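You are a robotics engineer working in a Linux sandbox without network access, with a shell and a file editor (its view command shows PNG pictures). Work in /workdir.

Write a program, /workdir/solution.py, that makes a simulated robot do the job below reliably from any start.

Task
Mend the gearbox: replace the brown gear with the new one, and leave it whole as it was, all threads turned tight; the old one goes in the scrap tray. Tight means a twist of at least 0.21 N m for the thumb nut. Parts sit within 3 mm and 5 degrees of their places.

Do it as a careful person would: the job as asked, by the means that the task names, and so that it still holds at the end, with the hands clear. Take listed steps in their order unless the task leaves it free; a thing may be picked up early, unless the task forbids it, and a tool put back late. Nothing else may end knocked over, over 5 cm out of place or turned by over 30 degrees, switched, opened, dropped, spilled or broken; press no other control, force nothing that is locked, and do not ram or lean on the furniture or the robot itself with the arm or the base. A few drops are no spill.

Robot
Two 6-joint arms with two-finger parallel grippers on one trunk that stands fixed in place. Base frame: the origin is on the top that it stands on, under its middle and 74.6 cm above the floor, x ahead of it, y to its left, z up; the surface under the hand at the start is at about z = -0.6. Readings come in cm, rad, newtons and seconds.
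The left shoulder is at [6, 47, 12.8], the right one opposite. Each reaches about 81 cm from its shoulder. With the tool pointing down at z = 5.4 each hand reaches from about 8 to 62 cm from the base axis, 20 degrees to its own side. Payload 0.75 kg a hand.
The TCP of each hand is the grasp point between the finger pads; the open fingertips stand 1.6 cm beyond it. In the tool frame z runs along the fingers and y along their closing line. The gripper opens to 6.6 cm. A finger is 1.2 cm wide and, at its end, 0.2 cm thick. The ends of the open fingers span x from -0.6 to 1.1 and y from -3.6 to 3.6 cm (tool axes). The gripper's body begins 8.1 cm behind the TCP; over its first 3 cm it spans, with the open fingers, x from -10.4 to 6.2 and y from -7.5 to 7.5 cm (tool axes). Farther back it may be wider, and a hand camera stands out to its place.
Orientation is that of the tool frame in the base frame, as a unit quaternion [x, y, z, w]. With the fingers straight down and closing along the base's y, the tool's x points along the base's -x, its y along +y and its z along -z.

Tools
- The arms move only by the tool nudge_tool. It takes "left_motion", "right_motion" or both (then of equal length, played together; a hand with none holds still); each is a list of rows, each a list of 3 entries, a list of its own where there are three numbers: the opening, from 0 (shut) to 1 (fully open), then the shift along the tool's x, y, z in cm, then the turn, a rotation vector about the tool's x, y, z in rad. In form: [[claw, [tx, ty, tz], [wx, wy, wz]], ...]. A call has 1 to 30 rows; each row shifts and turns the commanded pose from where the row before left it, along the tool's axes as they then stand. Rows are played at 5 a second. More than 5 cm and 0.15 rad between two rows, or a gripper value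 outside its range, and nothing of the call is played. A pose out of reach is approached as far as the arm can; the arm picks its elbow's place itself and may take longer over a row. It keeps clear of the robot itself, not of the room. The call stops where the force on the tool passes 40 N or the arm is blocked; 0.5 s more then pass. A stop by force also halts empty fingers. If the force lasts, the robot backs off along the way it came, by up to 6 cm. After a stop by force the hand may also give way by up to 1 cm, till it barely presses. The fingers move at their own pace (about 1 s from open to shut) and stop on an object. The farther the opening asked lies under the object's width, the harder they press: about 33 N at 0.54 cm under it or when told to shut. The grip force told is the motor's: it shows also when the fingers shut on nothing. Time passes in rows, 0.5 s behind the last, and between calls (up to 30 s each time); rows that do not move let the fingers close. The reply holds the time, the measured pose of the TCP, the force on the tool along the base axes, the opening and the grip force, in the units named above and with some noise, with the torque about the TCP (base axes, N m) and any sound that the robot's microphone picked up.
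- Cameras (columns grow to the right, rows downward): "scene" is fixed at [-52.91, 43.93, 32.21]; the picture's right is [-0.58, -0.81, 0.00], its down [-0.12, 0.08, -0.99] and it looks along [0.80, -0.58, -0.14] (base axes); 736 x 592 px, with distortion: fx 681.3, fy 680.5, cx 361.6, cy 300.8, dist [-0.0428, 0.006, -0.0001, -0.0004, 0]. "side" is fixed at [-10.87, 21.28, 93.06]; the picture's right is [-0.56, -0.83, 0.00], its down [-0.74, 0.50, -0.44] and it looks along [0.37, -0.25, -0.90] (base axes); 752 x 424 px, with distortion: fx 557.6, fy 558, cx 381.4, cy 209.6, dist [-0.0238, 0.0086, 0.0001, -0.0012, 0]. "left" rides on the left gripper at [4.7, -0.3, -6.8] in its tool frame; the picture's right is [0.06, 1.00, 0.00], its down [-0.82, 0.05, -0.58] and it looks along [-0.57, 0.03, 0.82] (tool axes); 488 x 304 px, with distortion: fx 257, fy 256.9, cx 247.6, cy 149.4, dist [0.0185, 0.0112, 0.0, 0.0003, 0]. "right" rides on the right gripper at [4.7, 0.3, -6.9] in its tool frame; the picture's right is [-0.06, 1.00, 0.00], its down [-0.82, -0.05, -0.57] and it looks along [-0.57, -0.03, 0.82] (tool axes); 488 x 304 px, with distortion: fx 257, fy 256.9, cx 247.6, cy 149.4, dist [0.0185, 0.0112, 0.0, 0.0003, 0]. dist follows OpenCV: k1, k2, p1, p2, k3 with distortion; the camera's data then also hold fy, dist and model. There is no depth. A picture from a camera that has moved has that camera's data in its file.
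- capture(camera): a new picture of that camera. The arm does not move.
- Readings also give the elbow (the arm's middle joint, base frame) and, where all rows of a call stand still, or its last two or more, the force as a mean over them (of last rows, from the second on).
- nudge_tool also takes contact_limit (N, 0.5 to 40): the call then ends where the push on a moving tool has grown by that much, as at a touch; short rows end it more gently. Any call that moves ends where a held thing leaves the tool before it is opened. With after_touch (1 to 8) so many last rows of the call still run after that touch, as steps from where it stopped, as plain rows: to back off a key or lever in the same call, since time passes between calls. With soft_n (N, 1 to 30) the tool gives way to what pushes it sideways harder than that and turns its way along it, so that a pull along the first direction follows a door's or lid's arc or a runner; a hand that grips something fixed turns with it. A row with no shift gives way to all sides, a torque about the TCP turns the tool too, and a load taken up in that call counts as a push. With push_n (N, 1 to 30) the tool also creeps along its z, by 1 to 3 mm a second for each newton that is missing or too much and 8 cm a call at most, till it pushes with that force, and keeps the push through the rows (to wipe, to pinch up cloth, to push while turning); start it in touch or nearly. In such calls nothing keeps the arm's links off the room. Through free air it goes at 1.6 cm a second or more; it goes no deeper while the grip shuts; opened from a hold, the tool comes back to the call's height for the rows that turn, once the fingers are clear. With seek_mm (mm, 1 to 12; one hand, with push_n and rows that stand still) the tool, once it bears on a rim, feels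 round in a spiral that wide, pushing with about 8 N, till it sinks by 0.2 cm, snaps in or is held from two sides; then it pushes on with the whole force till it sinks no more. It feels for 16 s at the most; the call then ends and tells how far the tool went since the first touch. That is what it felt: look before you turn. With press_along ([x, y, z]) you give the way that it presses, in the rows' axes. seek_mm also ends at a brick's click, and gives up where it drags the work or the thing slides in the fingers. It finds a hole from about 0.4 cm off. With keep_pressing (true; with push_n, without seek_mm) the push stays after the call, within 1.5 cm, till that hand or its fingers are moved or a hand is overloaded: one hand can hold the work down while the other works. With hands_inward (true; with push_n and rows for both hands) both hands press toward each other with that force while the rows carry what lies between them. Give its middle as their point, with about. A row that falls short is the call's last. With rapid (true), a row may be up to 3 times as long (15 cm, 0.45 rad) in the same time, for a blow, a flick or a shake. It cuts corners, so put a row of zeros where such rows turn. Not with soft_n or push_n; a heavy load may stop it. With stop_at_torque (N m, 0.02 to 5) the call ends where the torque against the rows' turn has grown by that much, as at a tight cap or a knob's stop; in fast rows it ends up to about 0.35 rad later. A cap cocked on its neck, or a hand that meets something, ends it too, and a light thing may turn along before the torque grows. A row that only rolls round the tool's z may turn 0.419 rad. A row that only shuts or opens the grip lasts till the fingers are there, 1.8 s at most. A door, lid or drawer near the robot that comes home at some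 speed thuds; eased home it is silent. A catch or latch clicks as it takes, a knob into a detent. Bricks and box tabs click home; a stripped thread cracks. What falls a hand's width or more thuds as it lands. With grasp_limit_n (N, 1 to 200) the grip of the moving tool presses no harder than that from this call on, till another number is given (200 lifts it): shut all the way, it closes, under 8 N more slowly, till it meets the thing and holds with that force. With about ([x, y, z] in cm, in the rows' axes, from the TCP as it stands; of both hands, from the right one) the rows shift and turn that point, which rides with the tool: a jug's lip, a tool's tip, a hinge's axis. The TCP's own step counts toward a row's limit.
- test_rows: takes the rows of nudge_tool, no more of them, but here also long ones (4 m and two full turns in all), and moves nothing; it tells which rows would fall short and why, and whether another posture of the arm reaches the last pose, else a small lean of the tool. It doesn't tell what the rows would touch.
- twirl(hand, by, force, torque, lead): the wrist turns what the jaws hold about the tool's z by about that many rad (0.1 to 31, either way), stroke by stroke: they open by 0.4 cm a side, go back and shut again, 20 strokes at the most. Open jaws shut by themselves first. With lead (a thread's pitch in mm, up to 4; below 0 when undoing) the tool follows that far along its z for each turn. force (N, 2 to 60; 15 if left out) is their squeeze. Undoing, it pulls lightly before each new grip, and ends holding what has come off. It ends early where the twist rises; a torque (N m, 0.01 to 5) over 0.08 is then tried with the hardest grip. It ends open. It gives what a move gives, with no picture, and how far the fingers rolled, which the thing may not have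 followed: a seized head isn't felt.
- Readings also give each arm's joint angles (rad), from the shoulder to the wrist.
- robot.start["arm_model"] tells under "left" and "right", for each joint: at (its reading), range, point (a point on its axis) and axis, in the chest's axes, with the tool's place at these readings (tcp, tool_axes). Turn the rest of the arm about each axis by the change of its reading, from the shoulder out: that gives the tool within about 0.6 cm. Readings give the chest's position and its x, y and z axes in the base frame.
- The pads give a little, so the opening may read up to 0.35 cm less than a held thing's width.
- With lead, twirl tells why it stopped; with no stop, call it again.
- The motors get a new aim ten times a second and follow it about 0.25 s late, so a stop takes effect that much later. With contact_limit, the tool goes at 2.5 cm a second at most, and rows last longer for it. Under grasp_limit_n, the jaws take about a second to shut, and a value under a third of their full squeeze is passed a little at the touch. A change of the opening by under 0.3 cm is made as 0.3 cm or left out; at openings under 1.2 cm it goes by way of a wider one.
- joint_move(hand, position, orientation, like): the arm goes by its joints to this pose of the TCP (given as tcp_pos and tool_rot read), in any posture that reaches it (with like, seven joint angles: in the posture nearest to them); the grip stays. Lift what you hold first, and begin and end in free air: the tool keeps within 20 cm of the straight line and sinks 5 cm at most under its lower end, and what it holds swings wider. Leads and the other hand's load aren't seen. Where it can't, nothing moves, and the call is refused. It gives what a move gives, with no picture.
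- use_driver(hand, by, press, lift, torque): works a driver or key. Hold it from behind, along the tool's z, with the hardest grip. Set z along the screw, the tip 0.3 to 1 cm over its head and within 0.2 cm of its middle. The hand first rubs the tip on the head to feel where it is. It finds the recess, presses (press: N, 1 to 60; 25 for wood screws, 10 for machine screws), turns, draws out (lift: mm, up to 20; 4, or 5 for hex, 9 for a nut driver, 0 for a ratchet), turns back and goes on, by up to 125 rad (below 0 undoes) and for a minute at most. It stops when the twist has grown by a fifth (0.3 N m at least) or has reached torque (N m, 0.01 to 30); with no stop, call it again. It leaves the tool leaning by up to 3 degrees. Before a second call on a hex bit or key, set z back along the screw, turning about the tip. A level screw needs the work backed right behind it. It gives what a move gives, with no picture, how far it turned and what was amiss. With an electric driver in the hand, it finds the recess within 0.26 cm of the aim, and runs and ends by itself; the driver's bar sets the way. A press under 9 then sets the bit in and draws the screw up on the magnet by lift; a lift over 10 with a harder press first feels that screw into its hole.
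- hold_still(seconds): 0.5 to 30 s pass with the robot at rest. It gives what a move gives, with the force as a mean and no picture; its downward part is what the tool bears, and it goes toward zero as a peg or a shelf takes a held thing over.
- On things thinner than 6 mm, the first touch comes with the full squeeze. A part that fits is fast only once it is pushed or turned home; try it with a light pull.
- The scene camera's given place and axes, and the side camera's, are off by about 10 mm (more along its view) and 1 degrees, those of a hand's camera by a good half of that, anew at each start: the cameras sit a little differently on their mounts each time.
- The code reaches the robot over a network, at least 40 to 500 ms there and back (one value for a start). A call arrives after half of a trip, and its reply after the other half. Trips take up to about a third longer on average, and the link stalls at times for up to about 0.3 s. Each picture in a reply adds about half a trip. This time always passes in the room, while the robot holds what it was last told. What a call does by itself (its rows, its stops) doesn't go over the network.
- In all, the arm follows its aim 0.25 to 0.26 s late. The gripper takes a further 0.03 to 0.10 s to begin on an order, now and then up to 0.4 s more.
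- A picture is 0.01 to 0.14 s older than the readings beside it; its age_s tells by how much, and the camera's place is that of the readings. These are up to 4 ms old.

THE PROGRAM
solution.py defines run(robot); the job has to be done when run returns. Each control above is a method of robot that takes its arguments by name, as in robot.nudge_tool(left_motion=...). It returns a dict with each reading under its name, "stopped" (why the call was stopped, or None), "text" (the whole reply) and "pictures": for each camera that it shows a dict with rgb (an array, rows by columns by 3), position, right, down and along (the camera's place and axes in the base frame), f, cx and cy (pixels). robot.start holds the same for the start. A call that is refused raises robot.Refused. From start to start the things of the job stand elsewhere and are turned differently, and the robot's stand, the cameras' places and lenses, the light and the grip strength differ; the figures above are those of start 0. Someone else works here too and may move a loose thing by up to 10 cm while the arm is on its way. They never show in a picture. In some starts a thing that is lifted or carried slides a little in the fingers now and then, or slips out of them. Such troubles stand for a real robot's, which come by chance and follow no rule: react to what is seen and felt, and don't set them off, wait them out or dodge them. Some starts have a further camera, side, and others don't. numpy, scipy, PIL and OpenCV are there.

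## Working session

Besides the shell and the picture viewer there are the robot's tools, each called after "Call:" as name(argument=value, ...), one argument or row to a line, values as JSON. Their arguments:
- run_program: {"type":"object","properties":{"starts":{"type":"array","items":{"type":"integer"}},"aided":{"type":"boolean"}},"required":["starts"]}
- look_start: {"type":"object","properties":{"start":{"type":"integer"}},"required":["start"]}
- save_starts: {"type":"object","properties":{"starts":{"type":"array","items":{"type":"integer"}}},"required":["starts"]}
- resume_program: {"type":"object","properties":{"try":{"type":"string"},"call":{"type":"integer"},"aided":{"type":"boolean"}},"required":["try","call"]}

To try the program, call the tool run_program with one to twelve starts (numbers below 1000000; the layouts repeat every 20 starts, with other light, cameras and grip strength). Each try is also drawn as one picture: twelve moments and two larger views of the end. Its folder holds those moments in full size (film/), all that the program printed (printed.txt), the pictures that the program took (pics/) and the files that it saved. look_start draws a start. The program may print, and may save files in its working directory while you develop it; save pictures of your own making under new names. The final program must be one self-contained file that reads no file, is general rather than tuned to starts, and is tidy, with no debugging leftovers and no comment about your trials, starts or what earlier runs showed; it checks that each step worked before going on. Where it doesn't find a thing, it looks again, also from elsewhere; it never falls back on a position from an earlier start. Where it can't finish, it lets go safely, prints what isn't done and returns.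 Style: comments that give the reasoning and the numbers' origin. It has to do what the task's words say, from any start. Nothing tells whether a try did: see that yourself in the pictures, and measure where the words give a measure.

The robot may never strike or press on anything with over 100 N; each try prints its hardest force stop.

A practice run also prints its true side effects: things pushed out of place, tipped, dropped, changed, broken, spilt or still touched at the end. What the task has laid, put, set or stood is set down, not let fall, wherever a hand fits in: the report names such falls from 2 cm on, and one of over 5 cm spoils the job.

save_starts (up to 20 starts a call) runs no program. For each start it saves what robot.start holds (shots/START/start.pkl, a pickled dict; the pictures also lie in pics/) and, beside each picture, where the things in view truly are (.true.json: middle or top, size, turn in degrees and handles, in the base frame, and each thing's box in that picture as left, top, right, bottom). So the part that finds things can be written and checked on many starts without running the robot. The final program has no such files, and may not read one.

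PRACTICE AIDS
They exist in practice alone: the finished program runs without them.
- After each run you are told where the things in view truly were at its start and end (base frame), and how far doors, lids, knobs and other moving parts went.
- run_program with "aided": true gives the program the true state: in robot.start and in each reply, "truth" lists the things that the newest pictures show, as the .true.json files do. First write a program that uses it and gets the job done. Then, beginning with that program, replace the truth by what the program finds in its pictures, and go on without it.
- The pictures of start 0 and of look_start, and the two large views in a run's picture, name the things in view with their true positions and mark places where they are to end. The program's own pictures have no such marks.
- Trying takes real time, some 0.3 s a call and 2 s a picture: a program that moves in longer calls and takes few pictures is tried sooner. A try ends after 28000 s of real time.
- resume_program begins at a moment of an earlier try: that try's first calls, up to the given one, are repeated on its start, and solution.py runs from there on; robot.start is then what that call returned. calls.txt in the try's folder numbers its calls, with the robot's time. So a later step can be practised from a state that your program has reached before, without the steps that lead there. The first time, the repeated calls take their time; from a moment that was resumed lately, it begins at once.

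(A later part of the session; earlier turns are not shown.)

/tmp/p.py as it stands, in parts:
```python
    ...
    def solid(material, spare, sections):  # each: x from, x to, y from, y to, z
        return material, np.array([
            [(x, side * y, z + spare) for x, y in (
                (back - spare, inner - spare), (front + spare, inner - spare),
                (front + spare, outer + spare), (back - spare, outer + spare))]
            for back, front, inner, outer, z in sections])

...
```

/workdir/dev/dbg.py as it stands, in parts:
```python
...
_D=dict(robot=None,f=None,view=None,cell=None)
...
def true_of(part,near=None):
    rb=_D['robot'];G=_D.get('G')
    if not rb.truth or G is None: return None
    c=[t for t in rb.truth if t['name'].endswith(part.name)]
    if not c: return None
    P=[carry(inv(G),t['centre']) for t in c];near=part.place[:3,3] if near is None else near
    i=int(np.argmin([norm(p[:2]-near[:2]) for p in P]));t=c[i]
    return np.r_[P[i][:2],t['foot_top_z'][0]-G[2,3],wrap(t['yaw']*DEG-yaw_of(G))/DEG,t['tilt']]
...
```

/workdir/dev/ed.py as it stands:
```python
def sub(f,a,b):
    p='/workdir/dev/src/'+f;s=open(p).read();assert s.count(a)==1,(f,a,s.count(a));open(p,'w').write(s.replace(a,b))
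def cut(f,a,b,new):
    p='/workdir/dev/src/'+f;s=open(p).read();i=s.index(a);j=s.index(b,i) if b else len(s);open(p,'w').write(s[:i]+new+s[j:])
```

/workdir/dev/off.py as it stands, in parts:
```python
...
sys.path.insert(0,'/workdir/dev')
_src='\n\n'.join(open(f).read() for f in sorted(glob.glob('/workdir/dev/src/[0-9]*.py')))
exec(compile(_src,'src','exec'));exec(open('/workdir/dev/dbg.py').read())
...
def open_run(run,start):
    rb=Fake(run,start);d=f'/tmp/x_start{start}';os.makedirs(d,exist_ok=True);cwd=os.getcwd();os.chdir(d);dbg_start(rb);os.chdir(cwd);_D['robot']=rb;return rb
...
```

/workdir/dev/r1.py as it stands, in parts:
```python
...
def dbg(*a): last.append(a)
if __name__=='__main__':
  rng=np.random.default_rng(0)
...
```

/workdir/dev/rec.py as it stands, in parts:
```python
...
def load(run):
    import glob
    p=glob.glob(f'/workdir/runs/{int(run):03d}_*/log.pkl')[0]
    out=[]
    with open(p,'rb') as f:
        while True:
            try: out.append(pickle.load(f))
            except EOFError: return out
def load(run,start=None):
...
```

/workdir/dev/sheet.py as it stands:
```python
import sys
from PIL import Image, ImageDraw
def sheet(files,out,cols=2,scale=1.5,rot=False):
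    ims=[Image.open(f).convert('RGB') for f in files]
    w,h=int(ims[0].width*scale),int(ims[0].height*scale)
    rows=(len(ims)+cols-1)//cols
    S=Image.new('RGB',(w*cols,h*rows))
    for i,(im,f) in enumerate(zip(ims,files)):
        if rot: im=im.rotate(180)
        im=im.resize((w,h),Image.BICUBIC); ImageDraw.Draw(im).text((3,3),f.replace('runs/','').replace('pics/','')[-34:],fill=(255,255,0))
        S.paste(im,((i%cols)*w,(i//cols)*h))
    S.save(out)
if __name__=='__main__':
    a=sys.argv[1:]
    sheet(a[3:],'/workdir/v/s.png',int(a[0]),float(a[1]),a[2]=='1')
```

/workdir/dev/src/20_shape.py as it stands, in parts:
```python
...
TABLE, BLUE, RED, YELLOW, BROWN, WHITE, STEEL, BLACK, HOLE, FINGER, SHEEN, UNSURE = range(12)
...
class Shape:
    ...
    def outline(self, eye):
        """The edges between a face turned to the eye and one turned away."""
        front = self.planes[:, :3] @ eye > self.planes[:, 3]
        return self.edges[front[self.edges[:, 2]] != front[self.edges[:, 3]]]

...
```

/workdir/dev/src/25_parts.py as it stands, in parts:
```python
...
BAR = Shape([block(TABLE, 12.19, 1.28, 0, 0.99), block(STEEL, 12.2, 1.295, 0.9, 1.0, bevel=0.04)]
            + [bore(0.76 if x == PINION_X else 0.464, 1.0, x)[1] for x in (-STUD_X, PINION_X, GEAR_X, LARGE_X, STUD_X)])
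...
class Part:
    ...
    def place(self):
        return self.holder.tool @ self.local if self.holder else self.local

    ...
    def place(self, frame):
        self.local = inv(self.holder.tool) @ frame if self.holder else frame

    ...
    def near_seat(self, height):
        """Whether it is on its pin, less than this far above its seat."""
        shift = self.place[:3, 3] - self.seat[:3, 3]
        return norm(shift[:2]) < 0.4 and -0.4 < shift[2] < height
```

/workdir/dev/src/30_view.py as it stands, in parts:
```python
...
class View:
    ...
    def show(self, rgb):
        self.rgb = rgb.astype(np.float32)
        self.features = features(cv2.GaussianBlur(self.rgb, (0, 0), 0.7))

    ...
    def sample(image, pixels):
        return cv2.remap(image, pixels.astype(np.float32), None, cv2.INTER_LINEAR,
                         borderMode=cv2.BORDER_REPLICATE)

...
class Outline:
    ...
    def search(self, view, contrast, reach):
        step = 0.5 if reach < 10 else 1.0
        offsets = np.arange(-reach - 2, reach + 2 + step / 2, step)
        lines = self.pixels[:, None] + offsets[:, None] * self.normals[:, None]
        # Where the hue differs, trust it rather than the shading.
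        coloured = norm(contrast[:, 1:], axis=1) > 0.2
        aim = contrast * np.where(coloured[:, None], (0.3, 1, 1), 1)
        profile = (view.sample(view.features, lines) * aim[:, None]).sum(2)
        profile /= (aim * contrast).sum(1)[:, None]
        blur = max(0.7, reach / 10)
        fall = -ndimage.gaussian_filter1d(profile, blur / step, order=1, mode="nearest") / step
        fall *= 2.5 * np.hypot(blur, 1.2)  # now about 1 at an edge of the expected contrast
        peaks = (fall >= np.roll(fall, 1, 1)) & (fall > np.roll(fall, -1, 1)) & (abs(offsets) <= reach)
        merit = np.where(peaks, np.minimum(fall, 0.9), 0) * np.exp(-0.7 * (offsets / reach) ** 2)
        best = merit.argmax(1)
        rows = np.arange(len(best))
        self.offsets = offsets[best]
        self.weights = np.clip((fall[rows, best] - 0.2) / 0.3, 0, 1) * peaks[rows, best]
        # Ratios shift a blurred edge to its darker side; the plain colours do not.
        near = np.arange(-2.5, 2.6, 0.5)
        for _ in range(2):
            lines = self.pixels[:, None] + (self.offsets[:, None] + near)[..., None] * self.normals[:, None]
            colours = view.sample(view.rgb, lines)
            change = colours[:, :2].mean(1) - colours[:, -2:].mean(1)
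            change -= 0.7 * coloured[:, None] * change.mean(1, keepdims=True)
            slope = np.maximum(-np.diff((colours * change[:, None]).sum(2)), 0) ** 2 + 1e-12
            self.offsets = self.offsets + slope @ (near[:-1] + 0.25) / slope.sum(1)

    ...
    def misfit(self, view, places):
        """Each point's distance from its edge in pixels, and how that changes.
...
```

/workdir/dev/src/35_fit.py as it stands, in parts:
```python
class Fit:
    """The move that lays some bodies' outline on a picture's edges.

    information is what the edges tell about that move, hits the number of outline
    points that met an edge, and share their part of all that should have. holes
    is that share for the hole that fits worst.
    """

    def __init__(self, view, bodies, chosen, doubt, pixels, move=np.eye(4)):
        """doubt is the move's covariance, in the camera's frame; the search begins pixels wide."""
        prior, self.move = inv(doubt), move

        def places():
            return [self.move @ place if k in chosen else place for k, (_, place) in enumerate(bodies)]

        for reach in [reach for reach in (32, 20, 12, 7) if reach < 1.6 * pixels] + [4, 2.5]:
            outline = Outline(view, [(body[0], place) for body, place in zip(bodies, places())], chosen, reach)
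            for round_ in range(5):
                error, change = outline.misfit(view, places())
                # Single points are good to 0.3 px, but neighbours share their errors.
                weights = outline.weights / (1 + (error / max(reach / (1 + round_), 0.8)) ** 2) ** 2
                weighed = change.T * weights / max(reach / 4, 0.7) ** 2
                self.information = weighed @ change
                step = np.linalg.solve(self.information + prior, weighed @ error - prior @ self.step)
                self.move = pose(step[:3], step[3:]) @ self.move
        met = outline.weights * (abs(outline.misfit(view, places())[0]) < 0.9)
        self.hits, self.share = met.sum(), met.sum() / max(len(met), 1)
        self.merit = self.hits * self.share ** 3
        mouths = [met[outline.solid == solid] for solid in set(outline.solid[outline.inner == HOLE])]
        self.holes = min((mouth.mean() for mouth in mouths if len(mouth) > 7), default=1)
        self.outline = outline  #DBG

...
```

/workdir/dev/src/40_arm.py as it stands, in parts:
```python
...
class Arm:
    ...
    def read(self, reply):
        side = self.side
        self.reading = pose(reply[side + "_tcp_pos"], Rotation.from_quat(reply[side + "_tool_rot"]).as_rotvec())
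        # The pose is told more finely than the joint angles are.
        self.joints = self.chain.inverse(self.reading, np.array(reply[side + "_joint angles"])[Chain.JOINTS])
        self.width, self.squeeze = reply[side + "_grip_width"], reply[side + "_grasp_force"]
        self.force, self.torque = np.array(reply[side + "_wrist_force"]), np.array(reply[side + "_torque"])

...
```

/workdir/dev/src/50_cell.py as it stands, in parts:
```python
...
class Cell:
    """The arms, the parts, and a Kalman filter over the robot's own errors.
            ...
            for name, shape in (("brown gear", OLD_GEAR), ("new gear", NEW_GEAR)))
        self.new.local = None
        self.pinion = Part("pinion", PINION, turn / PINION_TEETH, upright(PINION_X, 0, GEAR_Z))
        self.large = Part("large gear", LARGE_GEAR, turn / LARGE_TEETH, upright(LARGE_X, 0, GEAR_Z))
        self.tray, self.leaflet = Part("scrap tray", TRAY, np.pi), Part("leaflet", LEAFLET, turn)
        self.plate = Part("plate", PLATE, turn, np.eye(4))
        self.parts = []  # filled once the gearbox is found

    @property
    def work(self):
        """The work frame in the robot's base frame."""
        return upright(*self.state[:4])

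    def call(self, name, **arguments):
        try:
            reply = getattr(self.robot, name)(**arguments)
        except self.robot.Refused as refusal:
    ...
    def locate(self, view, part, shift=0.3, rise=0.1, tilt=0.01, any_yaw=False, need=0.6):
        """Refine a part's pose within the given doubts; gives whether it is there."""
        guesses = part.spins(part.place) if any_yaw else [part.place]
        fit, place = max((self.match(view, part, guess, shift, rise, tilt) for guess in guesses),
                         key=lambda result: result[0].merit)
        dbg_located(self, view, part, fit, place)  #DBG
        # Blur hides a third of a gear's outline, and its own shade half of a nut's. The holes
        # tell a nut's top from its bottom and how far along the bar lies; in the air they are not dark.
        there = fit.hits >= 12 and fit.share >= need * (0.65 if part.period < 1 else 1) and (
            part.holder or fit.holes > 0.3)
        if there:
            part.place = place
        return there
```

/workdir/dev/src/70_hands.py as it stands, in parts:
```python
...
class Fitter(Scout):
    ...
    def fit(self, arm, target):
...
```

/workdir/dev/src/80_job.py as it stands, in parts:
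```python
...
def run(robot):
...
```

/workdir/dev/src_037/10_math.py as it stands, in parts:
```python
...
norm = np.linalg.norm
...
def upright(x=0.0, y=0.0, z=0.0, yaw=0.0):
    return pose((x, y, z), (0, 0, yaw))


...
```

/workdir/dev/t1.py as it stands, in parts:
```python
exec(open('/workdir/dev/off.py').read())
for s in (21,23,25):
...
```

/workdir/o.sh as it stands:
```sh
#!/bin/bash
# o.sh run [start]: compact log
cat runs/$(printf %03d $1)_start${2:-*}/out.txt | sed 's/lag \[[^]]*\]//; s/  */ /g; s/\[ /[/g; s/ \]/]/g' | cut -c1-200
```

Call:
run_program(
  starts=[35,36,37,38,39,40,41,42,43,44,45,46],
  aided=true,
)

```text
start 35: the program ran to its end; ended at 1592 s after 649 calls; force stops 0; side effects: none; picture: runs/042_start35/film.png
truly, at the start (base frame, cm): brass pinion middle [18.9, 6.7, 4.0], turned -76.0 degrees; large gear middle [21.4, -3.0, 2.6], turned -76.0 degrees; new gear middle [10.9, -20.6, 1.2], turned 154.0 degrees; bridge bar middle [20.2, 1.4, 4.4], turned -76.0 degrees; hand wheel middle [18.9, 6.7, 7.8], turned -76.0 degrees; thumb nut middle [17.6, 11.9, 5.8], turned -76.0 degrees; thumb nut middle [22.9, -9.0, 5.8], turned -76.0 degrees; brown gear middle [19.9, 2.8, 2.6], turned -76.0 degrees; scrap top [29.7, -26.0, 0.4], turned 145.0 degrees; scrap tray middle [29.7, -26.0, 1.2], turned 145.0 degrees; leaflet middle [47.8, 16.7, 13.2], turned -80.0 degrees
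truly, at the end (base frame, cm): brass pinion middle [18.9, 6.8, 4.0], turned -75.0 degrees; large gear middle [21.4, -3.0, 2.6], turned -76.0 degrees; new gear middle [19.9, 2.8, 2.6], turned 32.0 degrees; bridge bar middle [20.2, 1.4, 4.4], turned -76.0 degrees; hand wheel middle [18.8, 6.8, 7.8], turned -76.0 degrees; thumb nut middle [17.6, 11.9, 5.8], turned 161.0 degrees; thumb nut middle [22.9, -9.0, 5.8], turned -174.0 degrees; brown gear middle [29.8, -26.0, 1.6], turned -66.0 degrees; scrap top [29.7, -26.0, 0.4], turned 145.0 degrees; scrap tray middle [29.7, -26.0, 1.2], turned 145.0 degrees; leaflet middle [47.8, 16.7, 13.2], turned -80.0 degrees
thumb nut tightened to 0.47 N m
thumb nut tightened to 0.47 N m
done

start 36: the program ran to its end; ended at 1808 s after 699 calls; force stops 0; side effects: none; picture: runs/042_start36/film.png
truly, at the start (base frame, cm): brass pinion middle [23.4, 7.4, 3.9], turned -80.0 degrees; large gear middle [25.2, -2.6, 2.4], turned -80.0 degrees; new gear middle [38.6, -8.2, 1.0], turned -161.0 degrees; bridge bar middle [24.4, 2.0, 4.3], turned -80.0 degrees; hand wheel middle [23.4, 7.4, 7.6], turned -80.0 degrees; thumb nut middle [22.5, 12.6, 5.6], turned -80.0 degrees; thumb nut middle [26.3, -8.7, 5.6], turned -80.0 degrees; brown gear middle [24.1, 3.4, 2.4], turned -80.0 degrees; scrap top [36.9, -21.4, 0.2], turned -81.0 degrees; scrap tray middle [36.9, -21.4, 1.1], turned -81.0 degrees; leaflet middle [58.1, 8.5, 13.1], turned -73.0 degrees
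truly, at the end (base frame, cm): brass pinion middle [23.4, 7.4, 3.9], turned -80.0 degrees; large gear middle [25.2, -2.6, 2.4], turned -80.0 degrees; new gear middle [24.1, 3.4, 2.4], turned 10.0 degrees; bridge bar middle [24.4, 1.9, 4.3], turned -80.0 degrees; hand wheel middle [23.4, 7.4, 7.6], turned -80.0 degrees; thumb nut middle [22.5, 12.6, 5.6], turned 149.0 degrees; thumb nut middle [26.3, -8.7, 5.6], turned 150.0 degrees; brown gear middle [36.6, -21.2, 1.4], turned -78.0 degrees; scrap top [36.9, -21.4, 0.2], turned -81.0 degrees; scrap tray middle [36.9, -21.4, 1.1], turned -81.0 degrees
trying again: the thumb nut is not where it was
trying again: the bridge bar did not stay where it was put
thumb nut tightened to 0.45 N m
trying again: the thumb nut is not where it was
thumb nut tightened to 0.42 N m
done

start 37: the program ran to its end; ended at 1703 s after 653 calls; force stops 0; side effects: none; picture: runs/042_start37/film.png
truly, at the start (base frame, cm): brass pinion middle [19.5, 0.0, 4.0], turned -77.0 degrees; large gear middle [21.8, -9.8, 2.5], turned -77.0 degrees; new gear middle [17.7, -28.4, 1.1], turned -59.0 degrees; bridge bar middle [20.8, -5.4, 4.4], turned -77.0 degrees; hand wheel middle [19.5, 0.0, 7.7], turned -77.0 degrees; thumb nut middle [18.4, 5.2, 5.7], turned -77.0 degrees; thumb nut middle [23.1, -15.9, 5.7], turned -77.0 degrees; brown gear middle [20.4, -3.9, 2.5], turned -77.0 degrees; scrap top [40.3, -29.3, 0.3], turned -75.0 degrees; scrap tray middle [40.3, -29.3, 1.2], turned -75.0 degrees
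truly, at the end (base frame, cm): brass pinion middle [19.5, 0.0, 4.0], turned -78.0 degrees; large gear middle [21.8, -9.8, 2.5], turned -77.0 degrees; new gear middle [20.4, -4.0, 2.5], turned 174.0 degrees; bridge bar middle [20.8, -5.3, 4.4], turned -77.0 degrees; hand wheel middle [19.5, 0.0, 7.7], turned -78.0 degrees; thumb nut middle [18.4, 5.2, 5.7], turned 146.0 degrees; thumb nut middle [23.1, -15.9, 5.7], turned -101.0 degrees; brown gear middle [39.9, -29.1, 1.5], turned -42.0 degrees; scrap top [40.3, -29.3, 0.3], turned -75.0 degrees; scrap tray middle [40.3, -29.3, 1.2], turned -75.0 degrees; leaflet middle [40.0, 6.1, 13.2], turned -76.0 degrees
trying again: the thumb nut is not where it was
thumb nut tightened to 0.46 N m
thumb nut tightened to 0.42 N m
done

start 38: the program ran to its end; ended at 1594 s after 748 calls; force stops 0; side effects: none; picture: runs/042_start38/film.png
truly, at the start (base frame, cm): brass pinion middle [9.4, 10.0, 3.2], turned -84.0 degrees; large gear middle [10.6, 0.0, 1.7], turned -84.0 degrees; new gear middle [1.4, -20.2, 0.3], turned 86.0 degrees; bridge bar middle [10.1, 4.5, 3.6], turned -84.0 degrees; hand wheel middle [9.4, 10.0, 6.9], turned -84.0 degrees; thumb nut middle [8.8, 15.3, 4.9], turned -84.0 degrees; thumb nut middle [11.3, -6.2, 4.9], turned -84.0 degrees; brown gear middle [9.9, 6.0, 1.7], turned -84.0 degrees; scrap top [21.1, -22.8, -0.5], turned -52.0 degrees; leaflet middle [42.4, 20.3, 12.4], turned -86.0 degrees; scrap tray middle [21.1, -22.8, 0.4], turned -52.0 degrees; oil can middle [54.5, -40.7, 8.4], turned -72.0 degrees
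truly, at the end (base frame, cm): brass pinion middle [9.5, 10.0, 3.2], turned -85.0 degrees; large gear middle [10.6, 0.0, 1.7], turned -84.0 degrees; new gear middle [9.9, 6.0, 1.7], turned 79.0 degrees; bridge bar middle [10.1, 4.6, 3.6], turned -83.0 degrees; hand wheel middle [9.5, 10.0, 6.9], turned -84.0 degrees; thumb nut middle [8.8, 15.3, 4.9], turned -141.0 degrees; thumb nut middle [11.3, -6.2, 4.9], turned 59.0 degrees; brown gear middle [21.1, -22.7, 0.7], turned 9.0 degrees; scrap top [21.1, -22.8, -0.5], turned -52.0 degrees; scrap tray middle [21.1, -22.8, 0.4], turned -52.0 degrees; leaflet middle [42.4, 20.3, 12.4], turned -86.0 degrees; oil can middle [54.5, -40.7, 8.4], turned -72.0 degrees
thumb nut tightened to 0.42 N m
thumb nut tightened to 0.42 N m
done

start 39: the program ran to its end; ended at 1815 s after 701 calls; force stops 0; side effects: none; picture: runs/042_start39/film.png
truly, at the start (base frame, cm): brass pinion middle [21.3, -1.0, 3.6], turned -88.0 degrees; large gear middle [21.7, -11.1, 2.1], turned -88.0 degrees; new gear middle [2.3, -29.6, 0.7], turned -122.0 degrees; bridge bar middle [21.5, -6.5, 4.0], turned -88.0 degrees; hand wheel middle [21.3, -1.0, 7.3], turned -88.0 degrees; thumb nut middle [21.1, 4.3, 5.3], turned -88.0 degrees; thumb nut middle [21.9, -17.3, 5.3], turned -88.0 degrees; brown gear middle [21.5, -5.1, 2.1], turned -88.0 degrees; scrap top [26.3, -33.5, -0.1], turned 46.0 degrees; scrap tray middle [26.3, -33.5, 0.8], turned 46.0 degrees; leaflet middle [48.2, -11.7, 12.8], turned -92.0 degrees
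truly, at the end (base frame, cm): brass pinion middle [21.3, -1.0, 3.6], turned -87.0 degrees; large gear middle [21.7, -11.1, 2.1], turned -88.0 degrees; new gear middle [21.5, -5.1, 2.1], turned -123.0 degrees; bridge bar middle [21.5, -6.5, 4.0], turned -88.0 degrees; hand wheel middle [21.3, -1.0, 7.3], turned -87.0 degrees; thumb nut middle [21.1, 4.3, 5.3], turned 153.0 degrees; thumb nut middle [21.9, -17.3, 5.3], turned 142.0 degrees; brown gear middle [26.0, -33.4, 1.1], turned -75.0 degrees; scrap top [26.3, -33.5, -0.1], turned 46.0 degrees; scrap tray middle [26.3, -33.5, 0.8], turned 46.0 degrees; leaflet middle [48.2, -11.7, 12.8], turned -92.0 degrees
trying again: the bridge bar is not where it was
trying again: the bridge bar is not where it was
thumb nut tightened to 0.52 N m
thumb nut tightened to 0.40 N m
done

start 40: the program ran to its end; ended at 1904 s after 748 calls; force stops 0; side effects: none; picture: runs/042_start40/film.png
truly, at the start (base frame, cm): brass pinion middle [21.2, 15.6, 3.4], turned -87.0 degrees; large gear middle [21.7, 5.5, 2.0], turned -87.0 degrees; new gear middle [10.6, -13.8, 0.6], turned 84.0 degrees; bridge bar middle [21.4, 10.1, 3.8], turned -87.0 degrees; hand wheel middle [21.2, 15.6, 7.2], turned -87.0 degrees; thumb nut middle [20.9, 20.9, 5.1], turned -87.0 degrees; thumb nut middle [21.9, -0.7, 5.1], turned -87.0 degrees; brown gear middle [21.4, 11.5, 2.0], turned -87.0 degrees; scrap top [26.9, -12.6, -0.2], turned 104.0 degrees; leaflet middle [49.2, 11.8, 12.6], turned -75.0 degrees; scrap tray middle [26.9, -12.6, 0.6], turned 104.0 degrees
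truly, at the end (base frame, cm): brass pinion middle [21.2, 15.6, 3.4], turned -86.0 degrees; large gear middle [21.7, 5.5, 2.0], turned -87.0 degrees; new gear middle [21.4, 11.5, 2.0], turned -71.0 degrees; bridge bar middle [21.4, 10.2, 3.8], turned -87.0 degrees; hand wheel middle [21.2, 15.6, 7.2], turned -88.0 degrees; thumb nut middle [20.9, 20.9, 5.1], turned -135.0 degrees; thumb nut middle [21.9, -0.7, 5.2], turned -172.0 degrees; brown gear middle [27.4, -13.7, 1.0], turned 108.0 degrees; scrap top [26.9, -12.6, -0.2], turned 104.0 degrees; scrap tray middle [26.9, -12.6, 0.6], turned 104.0 degrees; leaflet middle [49.2, 11.8, 12.6], turned -75.0 degrees
trying again: the bridge bar is not where it was
trying again: the brown gear is not where it was
thumb nut tightened to 0.45 N m
thumb nut tightened to 0.39 N m
done

start 41: the program ran to its end; ended at 1742 s after 763 calls; force stops 0; side effects: none; picture: runs/042_start41/film.png
truly, at the start (base frame, cm): brass pinion middle [10.7, 2.2, 3.4], turned -91.0 degrees; large gear middle [10.5, -7.9, 2.0], turned -91.0 degrees; new gear middle [20.9, -14.7, 0.6], turned -25.0 degrees; bridge bar middle [10.6, -3.3, 3.8], turned -91.0 degrees; hand wheel middle [10.7, 2.2, 7.2], turned -91.0 degrees; thumb nut middle [10.7, 7.5, 5.1], turned -91.0 degrees; thumb nut middle [10.5, -14.1, 5.1], turned -91.0 degrees; brown gear middle [10.6, -1.9, 2.0], turned -91.0 degrees; scrap top [3.2, -27.9, -0.2], turned -173.0 degrees; oil can middle [48.9, -53.8, 8.6], turned -79.0 degrees; scrap tray middle [3.2, -27.9, 0.6], turned -173.0 degrees
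truly, at the end (base frame, cm): brass pinion middle [10.7, 2.2, 3.4], turned -90.0 degrees; large gear middle [10.5, -7.9, 2.0], turned -91.0 degrees; new gear middle [10.6, -1.9, 2.0], turned 161.0 degrees; bridge bar middle [10.6, -3.4, 3.8], turned -91.0 degrees; hand wheel middle [10.7, 2.1, 7.2], turned -90.0 degrees; thumb nut middle [10.7, 7.5, 5.1], turned -14.0 degrees; thumb nut middle [10.5, -14.1, 5.1], turned 157.0 degrees; brown gear middle [3.3, -27.3, 1.0], turned 36.0 degrees; scrap top [3.2, -27.9, -0.2], turned -173.0 degrees; scrap tray middle [3.2, -27.9, 0.6], turned -173.0 degrees; oil can middle [48.9, -53.8, 8.6], turned -79.0 degrees; leaflet middle [43.9, 7.6, 12.6], turned -92.0 degrees
thumb nut tightened to 0.55 N m
trying again: the thumb nut is not where it was
thumb nut tightened to 0.45 N m
done

start 42: the program ran to its end; ended at 1627 s after 717 calls; force stops 0; side effects: none; picture: runs/042_start42/film.png
truly, at the start (base frame, cm): brass pinion middle [32.4, 20.0, 3.1], turned -85.0 degrees; large gear middle [33.4, 9.9, 1.6], turned -85.0 degrees; new gear middle [12.8, -6.1, 0.2], turned -29.0 degrees; bridge bar middle [33.0, 14.5, 3.5], turned -85.0 degrees; hand wheel middle [32.4, 20.0, 6.8], turned -85.0 degrees; thumb nut middle [32.0, 25.2, 4.8], turned -85.0 degrees; thumb nut middle [33.9, 3.7, 4.8], turned -85.0 degrees; brown gear middle [32.8, 15.9, 1.6], turned -85.0 degrees; scrap top [44.8, -15.7, -0.6], turned 70.0 degrees; leaflet middle [57.7, 27.5, 12.3], turned -75.0 degrees; scrap tray middle [44.8, -15.7, 0.3], turned 70.0 degrees
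truly, at the end (base frame, cm): brass pinion middle [32.4, 19.9, 3.1], turned -86.0 degrees; large gear middle [33.4, 9.9, 1.6], turned -85.0 degrees; new gear middle [32.8, 15.9, 1.6], turned -175.0 degrees; bridge bar middle [33.0, 14.4, 3.5], turned -85.0 degrees; hand wheel middle [32.4, 19.9, 6.8], turned -84.0 degrees; thumb nut middle [32.0, 25.2, 4.8], turned -160.0 degrees; thumb nut middle [33.9, 3.7, 4.8], turned 99.0 degrees; brown gear middle [45.2, -15.9, 0.6], turned 98.0 degrees; scrap top [44.8, -15.7, -0.6], turned 70.0 degrees; scrap tray middle [44.8, -15.7, 0.3], turned 70.0 degrees; leaflet middle [57.7, 27.5, 12.3], turned -75.0 degrees
trying again: the thumb nut slipped out of the fingers
thumb nut tightened to 0.47 N m
thumb nut tightened to 0.43 N m
done

start 43: the program ran to its end; ended at 1700 s after 704 calls; force stops 0; side effects: none; picture: runs/042_start43/film.png
truly, at the start (base frame, cm): brass pinion middle [10.4, 14.8, 3.2], turned -77.0 degrees; large gear middle [12.7, 5.0, 1.7], turned -77.0 degrees; new gear middle [25.9, 9.0, 0.3], turned 76.0 degrees; bridge bar middle [11.7, 9.5, 3.6], turned -77.0 degrees; hand wheel middle [10.4, 14.8, 6.9], turned -77.0 degrees; thumb nut middle [9.1, 20.0, 4.9], turned -77.0 degrees; thumb nut middle [14.2, -1.0, 4.9], turned -77.0 degrees; brown gear middle [11.3, 10.9, 1.7], turned -77.0 degrees; scrap top [14.1, -19.7, -0.5], turned -106.0 degrees; leaflet middle [46.8, 10.9, 12.4], turned -79.0 degrees; scrap tray middle [14.1, -19.7, 0.4], turned -106.0 degrees
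truly, at the end (base frame, cm): brass pinion middle [10.4, 14.8, 3.2], turned -78.0 degrees; large gear middle [12.7, 5.0, 1.7], turned -77.0 degrees; new gear middle [11.3, 10.9, 1.7], turned -167.0 degrees; bridge bar middle [11.6, 9.5, 3.6], turned -76.0 degrees; hand wheel middle [10.3, 14.8, 6.9], turned -77.0 degrees; thumb nut middle [9.1, 20.0, 4.9], turned -128.0 degrees; thumb nut middle [14.2, -1.0, 4.9], turned -175.0 degrees; brown gear middle [14.3, -19.7, 0.7], turned 106.0 degrees; scrap top [14.1, -19.7, -0.5], turned -106.0 degrees; scrap tray middle [14.1, -19.7, 0.4], turned -106.0 degrees; leaflet middle [46.8, 10.9, 12.4], turned -79.0 degrees
trying again: the bridge bar is not where it was
thumb nut tightened to 0.48 N m
thumb nut tightened to 0.61 N m
done

start 44: the program ran to its end; ended at 1315 s after 512 calls; force stops 0; side effects: none; picture: runs/042_start44/film.png
truly, at the start (base frame, cm): brass pinion middle [33.9, 14.9, 4.0], turned -90.0 degrees; large gear middle [33.8, 4.8, 2.5], turned -90.0 degrees; new gear middle [15.3, -4.7, 1.1], turned 34.0 degrees; bridge bar middle [33.8, 9.4, 4.4], turned -90.0 degrees; hand wheel middle [33.9, 14.9, 7.7], turned -90.0 degrees; thumb nut middle [33.9, 20.2, 5.7], turned -90.0 degrees; thumb nut middle [33.7, -1.4, 5.7], turned -90.0 degrees; brown gear middle [33.8, 10.8, 2.5], turned -90.0 degrees; scrap top [33.6, -20.2, 0.3], turned 106.0 degrees; scrap tray middle [33.6, -20.2, 1.2], turned 106.0 degrees; leaflet middle [60.9, 6.8, 13.2], turned -79.0 degrees
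truly, at the end (base frame, cm): brass pinion middle [33.8, 14.9, 4.0], turned -90.0 degrees; large gear middle [33.8, 4.8, 2.5], turned -90.0 degrees; new gear middle [33.8, 10.8, 2.5], turned -90.0 degrees; bridge bar middle [17.2, 23.1, 0.4], turned -120.0 degrees; hand wheel middle [22.0, 15.4, 2.5], turned -30.0 degrees; thumb nut middle [33.8, 30.5, 0.8], turned 30.0 degrees; thumb nut middle [26.6, -10.0, 0.8], turned 59.0 degrees; brown gear middle [33.8, -20.1, 1.5], turned 45.0 degrees; scrap top [33.6, -20.2, 0.3], turned 106.0 degrees; scrap tray middle [33.6, -20.2, 1.2], turned 106.0 degrees
trying again: the bridge bar did not stay where it was put
trying again: the bridge bar is not where it was
trying again: the bridge bar is not where it was
trying again: the bridge bar is not where it was
trying again: the bridge bar is not where it was
trying again: the bridge bar is not where it was
trying again: the bridge bar is not where it was
trying again: the bridge bar is not where it was
stopped: too much trouble with the bridge bar
not done: fit the bridge bar, screw on a thumb nut, screw on a thumb nut, fit the hand wheel

start 45: the program ran to its end; ended at 1600 s after 663 calls; force stops 0; side effects: none; picture: runs/042_start45/film.png
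truly, at the start (base frame, cm): brass pinion middle [22.9, 12.5, 3.8], turned -86.0 degrees; large gear middle [23.6, 2.4, 2.4], turned -86.0 degrees; new gear middle [8.8, 0.9, 1.0], turned -169.0 degrees; bridge bar middle [23.3, 7.0, 4.2], turned -86.0 degrees; hand wheel middle [22.9, 12.4, 7.6], turned -86.0 degrees; thumb nut middle [22.5, 17.7, 5.6], turned -86.0 degrees; thumb nut middle [24.1, -3.8, 5.6], turned -86.0 degrees; brown gear middle [23.2, 8.4, 2.4], turned -86.0 degrees; scrap top [14.4, -18.6, 0.2], turned -16.0 degrees; leaflet middle [43.8, 20.6, 13.0], turned -80.0 degrees; scrap tray middle [14.4, -18.6, 1.0], turned -16.0 degrees
truly, at the end (base frame, cm): brass pinion middle [22.9, 12.5, 3.8], turned -87.0 degrees; large gear middle [23.6, 2.4, 2.4], turned -86.0 degrees; new gear middle [23.2, 8.4, 2.4], turned 94.0 degrees; bridge bar middle [10.1, 22.9, 0.3], turned -131.0 degrees; hand wheel middle [11.1, 12.1, 2.4], turned -26.0 degrees; thumb nut middle [21.7, 27.9, 0.6], turned 34.0 degrees; thumb nut middle [31.4, -11.7, 0.6], turned 95.0 degrees; brown gear middle [14.5, -18.6, 1.4], turned 74.0 degrees; scrap top [14.4, -18.6, 0.2], turned -16.0 degrees; leaflet middle [43.8, 20.6, 13.0], turned -80.0 degrees; scrap tray middle [14.4, -18.6, 1.0], turned -16.0 degrees
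trying again: no hand reaches the new gear or its place
trying again: the bridge bar does not sit well in the fingers
trying again: the bridge bar does not sit well in the fingers
trying again: the bridge bar does not sit well in the fingers
trying again: the bridge bar does not sit well in the fingers
trying again: the bridge bar does not sit well in the fingers
trying again: the bridge bar does not sit well in the fingers
trying again: the bridge bar does not sit well in the fingers
stopped: too much trouble with the bridge bar
not done: fit the bridge bar, screw on a thumb nut, screw on a thumb nut, fit the hand wheel

start 46: the program ran to its end; ended at 1558 s after 698 calls; force stops 0; side effects: none; picture: runs/042_start46/film.png
truly, at the start (base frame, cm): brass pinion middle [28.6, 14.2, 4.0], turned -95.0 degrees; large gear middle [27.6, 4.1, 2.5], turned -95.0 degrees; new gear middle [3.7, -11.7, 1.1], turned -175.0 degrees; bridge bar middle [28.1, 8.7, 4.4], turned -95.0 degrees; hand wheel middle [28.6, 14.2, 7.7], turned -95.0 degrees; thumb nut middle [29.0, 19.5, 5.7], turned -95.0 degrees; thumb nut middle [27.1, -2.0, 5.7], turned -95.0 degrees; brown gear middle [28.2, 10.2, 2.5], turned -95.0 degrees; scrap top [31.0, -15.9, 0.3], turned 111.0 degrees; scrap tray middle [31.0, -15.9, 1.2], turned 111.0 degrees; leaflet middle [52.9, 5.5, 13.2], turned -95.0 degrees
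truly, at the end (base frame, cm): brass pinion middle [28.6, 14.2, 4.0], turned -96.0 degrees; large gear middle [27.6, 4.1, 2.5], turned -95.0 degrees; new gear middle [28.2, 10.1, 2.5], turned 121.0 degrees; bridge bar middle [28.1, 8.6, 4.4], turned -95.0 degrees; hand wheel middle [28.6, 14.1, 7.7], turned -96.0 degrees; thumb nut middle [29.0, 19.5, 5.7], turned -173.0 degrees; thumb nut middle [27.1, -2.0, 5.7], turned 169.0 degrees; brown gear middle [31.2, -16.0, 1.5], turned 112.0 degrees; scrap top [31.0, -15.9, 0.3], turned 111.0 degrees; scrap tray middle [31.0, -15.9, 1.2], turned 111.0 degrees
thumb nut tightened to 0.51 N m
thumb nut tightened to 0.47 N m
done
```

```bash
cd /workdir; cat > t.sh <<'E'
#!/bin/bash
# troubles of all starts of a run, with the last locate before each
for d in runs/$(printf %03d $1)_start*; do s=${d##*start}; ./o.sh $1 $s | awk -v s=$s '/ locate /{l=$0} /TROUBLE/{t=$0; sub(/.*TROUBLE (the )?/,"",t); sub(/ (\[|None).*/,"",t); print s, t, "|", l}' | sed -E 's/(\.[0-9])[0-9]+( |\])/\1\2/4g; s/(thumb|hand|bridge) (nut|wheel|bar)/\2/g; s/locate .*hits //; s/share //' | head -${2:-3}; done | cut -c1-190
E
./t.sh 42
```

```text
36 nut is not where it was | [170] 72 0.69 0.3 [10.76 0.02 4.9 0.5 1.2] true [10.8 0.0 4.8 -0.1 0.]
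36 bar did not stay where it was put | [305] 618 0.88 0.2 [-19.98 -10.96 -0.1 -44.7 0.8] true [-20.1 -10.9 -0.0 -45.1 0.]
36 nut is not where it was | [540] 0 0.00 0.0 [-21.2 -0.07 0.1 122.51 0.7] true [-16.6 -4.8 -0.0 111.8 0.]
37 nut is not where it was | [377] 0 0.00 0.0 [21.02 1.02 -0.0 -150.5 0.3] true [20.3 -5.4 -0.0 -150.5 0.]
39 bar is not where it was | [277] 600 0.95 0.2 [0.16 -0.01 4.1 0.0 0.4] true [-0.0 -0.0 3.9 -0.1 0.]
39 bar is not where it was | [291] 595 0.95 0.2 [0.15 -0.04 4.1 0.0 1.3] true [-0.0 -0.0 3.9 -0.1 0.]
40 bar is not where it was | [286] 364 0.92 0.2 [-0.02 -0.01 4.0 -0.0 0.2] true [-0.0 -0.0 3.9 0.3 0.]
40 brown gear is not where it was | [349] 0 0.00 1.0 [8.21 -10.99 -0.0 120.5 0.5] true [16.4 -10.5 0.0 118.3 0.]
41 nut is not where it was | [567] 0 0.00 0.0 [-21.04 0.01 0.0 30.7 1.2] true [-18.1 5.4 0.0 26.5 0.]
42 nut slipped out of the fingers | [265] 85 1.00 1.0 [4.08 -10.82 2.1 -119.7 0.7] true [4.1 -10.7 2.0 -119.0 1.] inhand [-0.3 0.0 -1.9 111.3 0.3]
43 bar is not where it was | [387] 279 0.51 0.0 [-20.96 19.47 0.0 -0.3 0.8] true [-26.9 19.6 -0.0 -0.6 0.]
44 bar did not stay where it was put | [303] 725 0.95 0.2 [-13.44 -16.83 -0.0 -29.7 0.4] true [-13.5 -16.7 -0.0 -29.4 0.]
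44 bar is not where it was | [409] 755 0.97 0.2 [-13.51 -16.78 -0.0 -29.7 0.3] true [-13.5 -16.7 -0.0 -29.4 0.]
44 bar is not where it was | [426] 751 0.97 0.2 [-13.5 -16.81 -0.07 -29.7 0.3] true [-13.5 -16.7 -0.0 -29.4 0.]
45 no hand reaches the new gear or its place | [355] 215 0.94 1.0 [4.61 0.03 1.3 -0.0 0.3] true [4.5 -0.0 1.4 -0.2 0.]
45 bar does not sit well in the fingers | [444] 131 0.44 0.0 [-0.02 -0.15 8.2 -0.2 0.5] true [0.0 -0.1 8.1 -0.2 0.] inhand [-0.3 0.0 -1.7 0.0 0.7]
45 bar does not sit well in the fingers | [480] 131 0.47 0.0 [-0.01 -0.09 8.2 -0.1 0.9] true [0.0 -0.1 8.0 -0.2 0.] inhand [-0.2 0.0 -1.6 -0.0 0.5]
```

```bash
cd /workdir; python3 dev/sheet.py 2 0.8 0 runs/042_start44/v0409.jpg runs/042_start39/v0277.jpg runs/042_start45/v0444.jpg runs/042_start36/v0170.jpg
```

```text
(no output)
```

View /workdir/v/s.png

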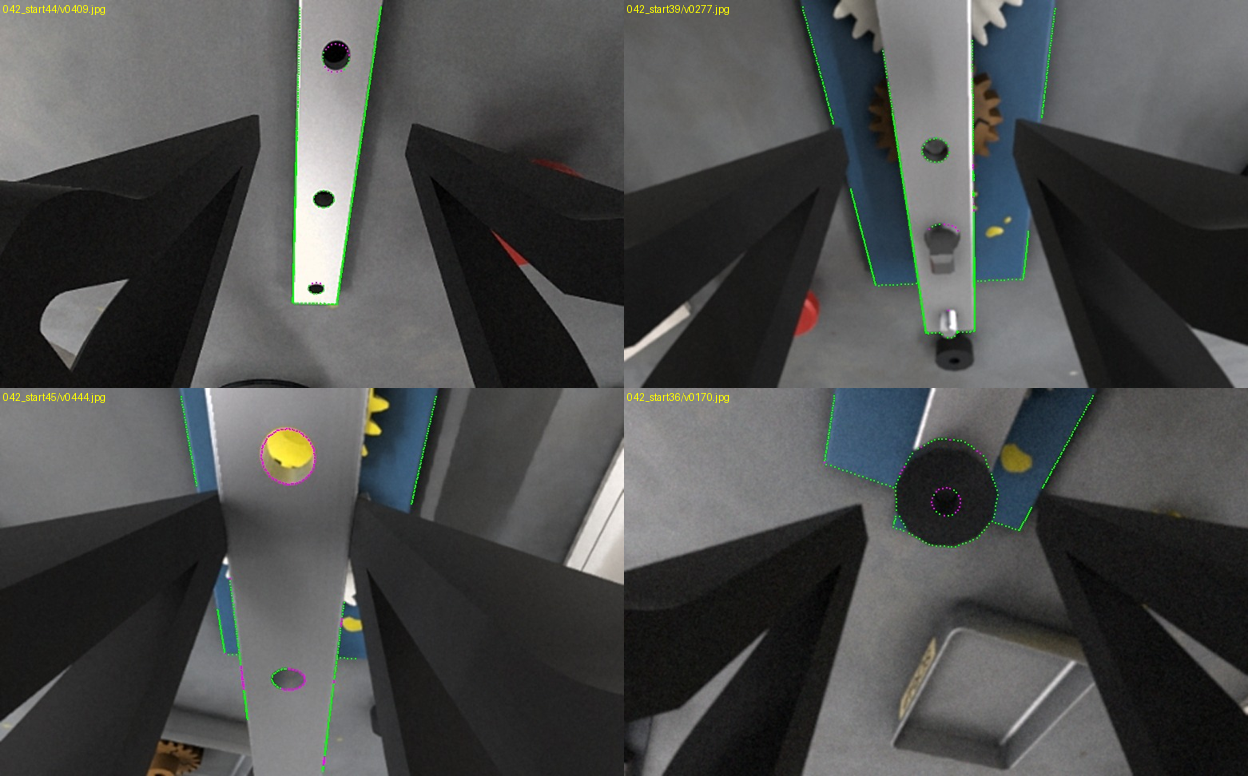

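```bash
cd /workdir/dev; cat > dump.py <<'E'
"""dump.py run start... : replay with that run's code (dev/src_RUN) and store each locate call"""
import sys
RUN=int(sys.argv[1])
exec(open('/workdir/dev/off.py').read().replace("dev/src/",f"dev/src_{RUN:03d}/"))
import builtins
_cp=checkpoint
def checkpoint(*a):pass
def dbg_joints(*a):pass
_loc=Cell.locate
def loc(self,view,part,*a,**k):
    v=copy.copy(view);v.features=None;v.rgb=view.rgb.astype(np.float16);v.drawn=[]
    N[0]+=1
    if not(part.holder and part in self.nuts and N[0]%5): _cp((self,v,part,a,k,true_of(part)),self,'%d_%d_%03d'%(RUN,_D['start'],N[0]))
    return _loc(self,view,part,*a,**k)
Cell.locate=loc
os.makedirs('/workdir/dev/locs',exist_ok=True)
for s in map(int,sys.argv[2:]):
    rb=open_run(RUN,s);os.chdir('/workdir/dev/locs');N=[0]
    print=lambda*a:0
    try: run(rb)
    except Exception as e: builtins.print(s,repr(e))
    builtins.print(s,N,end=' ',flush=True)
E
cp -r src src_042; export OMP_NUM_THREADS=1; time (python3 dump.py 42 35 36 37 38 39 40 & python3 dump.py 42 41 42 43 44 45 46; wait); du -sh locs; df -h /workdir | tail -1
```

```text
35 [98] 41 [108] 42 [105] 36 [102] 37 [98] 43 [106] 38 [110] 39 [100] 44 [79] 40 [112] 45 [112] 46 [108] 734M	locs
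/dev/vda        252G  9.4G   72G  12% /
real	5m45.216s
user	9m56.197s
sys	0m1.575s
```

```bash
cd /workdir/dev; python3 - <<'E'
from ed import *
f='30_view.py'
sub(f,'''        profile = (view.sample(view.features, lines) * aim[:, None]).sum(2)
        profile /= (aim * contrast).sum(1)[:, None]
        blur = max(0.7, reach / 10)
        fall = -ndimage.gaussian_filter1d(profile, blur / step, order=1, mode="nearest") / step
        fall *= 2.5 * np.hypot(blur, 1.2)  # now about 1 at an edge of the expected contrast
''','''        blur = max(0.7, reach / 10)
        slopes = ndimage.gaussian_filter1d(view.sample(view.features, lines), blur / step, 1, order=1, mode="nearest")
        fall = -(slopes * aim[:, None]).sum(2) / (aim * contrast).sum(1)[:, None]
        through = (self.inner == HOLE) & (self.outer == STEEL)  # anything may show through the bar
        fall[through] = norm(slopes[through], axis=2) / 0.2
        fall *= 2.5 * np.hypot(blur, 1.2) / step  # now about 1 at an edge of the expected contrast
''')
f='35_fit.py'
sub(f,'''        met = outline.weights * (abs(outline.misfit(view, places())[0]) < 0.9)
''','''        met, near = (outline.weights * (abs(outline.misfit(view, places())[0]) < limit) for limit in (0.9, 2.5))
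''')
sub(f,"mouths = [met[","mouths = [near[")
E
cat > le.py <<'E'
"""le.py name [src]: evaluate locate on the dumps"""
import sys
exec(open('/workdir/dev/off.py').read().replace("dev/src/",f"dev/{sys.argv[2]}/" if len(sys.argv)>2 else "dev/src/"))
class U(pickle.Unpickler):
    def persistent_load(s,k): return globals()[k]
def locs(name,pat='*'):
    idx='/workdir/dev/locs/index.pkl';I=pickle.load(open(idx,'rb')) if os.path.exists(idx) else {}
    for f in sorted(glob.glob(f'/workdir/dev/locs/cp_{pat}.pkl')):
        if f in I and name not in I[f]: continue
        (c,v,part,a,k,t),_,n=U(open(f,'rb')).load();I[f]=part.name
        if name in part.name: v.show(v.rgb);yield f[21:-4]+'/%d'%v.n,c,v,part,a,k,t
    pickle.dump(I,open(idx,'wb'))
L=[]
def dbg_located(c,v,part,fit,place): L.append((fit,place))
if __name__=='__main__':
  R={};rng=np.random.default_rng(0)
  for key,c,v,part,a,k,t in locs(sys.argv[1]):
    if t is None: continue
    g=part.place.copy();cat='held' if part.holder else 'seat' if part.near_seat(1.2) else 'table'
    real=norm(g[:2,3]-t[:2])<1.2
    ok=c.locate(v,part,*a,**k);fit,p=L[-1]
    R.setdefault((cat,real),[]).append((key,bool(ok),fit.hits,fit.share,fit.holes,*(p[:2,:2].T@(p[:2,3]-t[:2])),p[2,3]-t[2]))
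    if cat=='table' and real:
        part.place=g@(upright(rng.choice([-6,6,-3,3,-2,2])) if part is c.bar else upright(yaw=rng.uniform(0,7))@upright(rng.uniform(1.5,3)))
        ok=c.locate(v,part,*a,**k);fit,p=L[-1]
        if norm(p[:2,3]-t[:2])>.8: R.setdefault(('fake',False),[]).append((key,bool(ok),fit.hits,fit.share,fit.holes,*(p[:2,:2].T@(p[:2,3]-t[:2])),0))
  for (cat,real),r in R.items():
    A=np.array([x[2:] for x in r]);q=(0,5,50) if real else (50,95,100)
    print(cat,real,len(r),'hits',np.percentile(A[:,0],q).round(),'share',np.percentile(A[:,1],q),'holes',np.percentile(A[:,2],q),*(('rms',np.sqrt((A[:,3:]**2).mean(0)),'max',abs(A[:,3:]).max(0)) if real else ()))
    for x in [x for x in r if x[1]!=real][:5]: print('   wrong',x[0],np.array(x[2:]))
E
export OMP_NUM_THREADS=1; python3 le.py bar src_042 > /tmp/a & python3 le.py bar >/tmp/b; wait; grep -v wrong /tmp/a; echo; cat /tmp/b
```

```text
seat True 38 hits [296. 349. 455.] share [0.64 0.85 0.97] holes [0.22 0.25 0.8 ] rms [0.08 0.03 0.1 ] max [0.16 0.06 0.2 ]
held True 87 hits [114. 125. 411.] share [0.42 0.45 0.91] holes [0.   0.   0.13] rms [0.13 0.06 0.17] max [0.51 0.26 0.71]
table True 55 hits [564. 587. 718.] share [0.87 0.88 0.99] holes [0.09 0.17 0.85] rms [0.12 0.09 0.11] max [0.2  0.32 0.27]
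fake False 46 hits [453. 624. 635.] share [0.83 0.93 0.94] holes [0.   0.83 1.  ]
table False 1 hits [277. 277. 277.] share [0.5 0.5 0.5] holes [0. 0. 0.]

seat True 38 hits [310. 366. 458.] share [0.67 0.88 0.98] holes [0.44 0.76 1.  ] rms [0.08 0.03 0.1 ] max [0.16 0.06 0.2 ]
held True 87 hits [173. 185. 435.] share [0.62 0.64 0.96] holes [0.21 0.67 0.96] rms [0.09 0.06 0.18] max [0.27 0.26 0.71]
   wrong 42_45_036/289 [173.33   0.62   0.82  -0.04  -0.02   0.18]
   wrong 42_45_069/444 [197.16   0.66   0.88  -0.12  -0.05   0.15]
   wrong 42_45_076/480 [195.01   0.69   0.92  -0.1    0.01   0.28]
   wrong 42_45_083/513 [185.29   0.65   0.91  -0.08  -0.04   0.19]
   wrong 42_45_090/548 [192.     0.67   0.86  -0.1    0.03   0.26]
table True 55 hits [573. 590. 721.] share [0.87 0.89 0.99] holes [0.27 0.49 0.97] rms [0.13 0.09 0.11] max [0.36 0.32 0.27]
   wrong 42_44_038/303 [731.73   0.95   0.27   0.36  -0.03  -0.01]
fake False 47 hits [472. 624. 634.] share [0.83 0.92 0.94] holes [0. 1. 1.]
   wrong 42_36_058/387 [372.     0.92   0.96  -6.02   0.03   0.  ]
   wrong 42_36_059/389 [327.     0.85   1.    -6.     0.03   0.  ]
   wrong 42_42_062/412 [397.     0.9    0.96  -6.1    0.03   0.  ]
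   wrong 42_43_064/408 [371.     0.89   0.35  -6.15  -0.09   0.  ]
   wrong 42_44_067/443 [426.     0.93   1.    -6.11  -0.04   0.  ]
table False 1 hits [278. 278. 278.] share [0.51 0.51 0.51] holes [0. 0. 0.]
```

```bash
cd /workdir/dev; python3 - <<'E'
from ed import *
f='35_fit.py'
sub(f,'''and share their part of all that should have. holes
    is that share for the hole that fits worst.
''','''and share their part of all that should have.
''')
cut(f,"        met, near = ","    @property",'''        self.outline, self.errors = outline, abs(outline.misfit(view, places())[0])
        self.hits = outline.weights @ (self.errors < 0.9)
        self.share = self.hits / max(len(self.errors), 1)
        self.merit = self.hits * self.share ** 3

    @property
    def marks(self):
        """The share, more loosely taken, of the hole or the bar's end that fits worst.

        These tell a nut's top from its bottom, and how far along the bar lies.
        """
        outline = self.outline
        groups = [outline.solid == solid for solid in set(outline.solid[outline.inner == HOLE])]
        groups.append(abs(outline.points[:, 0]) > BAR.high[0] - 0.1)
        met = outline.weights * (self.errors < 2.5)
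        return min((met[group].mean() for group in groups if group.sum() > 7), default=1)

''')
sub('50_cell.py','''        # Blur hides a third of a gear's outline, and its own shade half of a nut's. The holes
        # tell a nut's top from its bottom and how far along the bar lies; in the air they are not dark.
        there = fit.hits >= 12 and fit.share >= need * (0.65 if part.period < 1 else 1) and (
            part.holder or fit.holes > 0.3)
''','''        # Blur hides a third of a gear's outline, and its own shade half of a nut's.
        there = fit.hits >= 12 and fit.share >= need * (0.65 if part.period < 1 else 1)
        if not (part.holder or part.near_seat(0.5)):  # what lies loose may have been moved or upset
            there = there and fit.marks > 0.25
''')
E
sed -i 's/\.holes/.marks/g' src/*.py dbg.py le.py; export OMP_NUM_THREADS=1; python3 le.py nut > /tmp/a & python3 le.py bar >/tmp/b; wait; cat /tmp/a; echo; grep -A20 ^table /tmp/b
```

```text
seat True 70 hits [64. 68. 82.] share [0.69 0.78 0.91] holes [0.65 0.8  1.  ] rms [0.04 0.04 0.1 ] max [0.13 0.11 0.26]
held True 102 hits [58. 66. 77.] share [0.75 0.82 0.95] holes [0.55 0.75 1.  ] rms [0.06 0.04 0.15] max [0.43 0.2  1.26]
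table True 65 hits [69. 72. 82.] share [0.73 0.76 0.86] holes [0.95 1.   1.  ] rms [0.1  0.08 0.23] max [0.37 0.22 1.26]
fake False 62 hits [ 4. 11. 13.] share [0.04 0.11 0.14] holes [0.   0.32 1.  ]
table False 3 hits [0. 0. 0.] share [0. 0. 0.] holes [0. 0. 0.]

table True 55 hits [573. 590. 721.] share [0.87 0.89 0.99] holes [0.07 0.12 0.96] rms [0.13 0.09 0.11] max [0.36 0.32 0.27]
   wrong 42_45_039/298 [595.06   0.9    0.12   0.02   0.01   0.09]
   wrong 42_45_066/436 [608.76   0.91   0.15   0.08  -0.06   0.1 ]
   wrong 42_45_067/438 [573.14   0.89   0.11   0.06  -0.08   0.07]
   wrong 42_45_073/469 [609.56   0.92   0.25   0.12  -0.04   0.11]
   wrong 42_45_074/472 [576.96   0.89   0.15   0.09  -0.05   0.06]
fake False 47 hits [472. 624. 634.] share [0.83 0.92 0.94] holes [0.   0.14 0.18]
table False 1 hits [278. 278. 278.] share [0.51 0.51 0.51] holes [0. 0. 0.]
```

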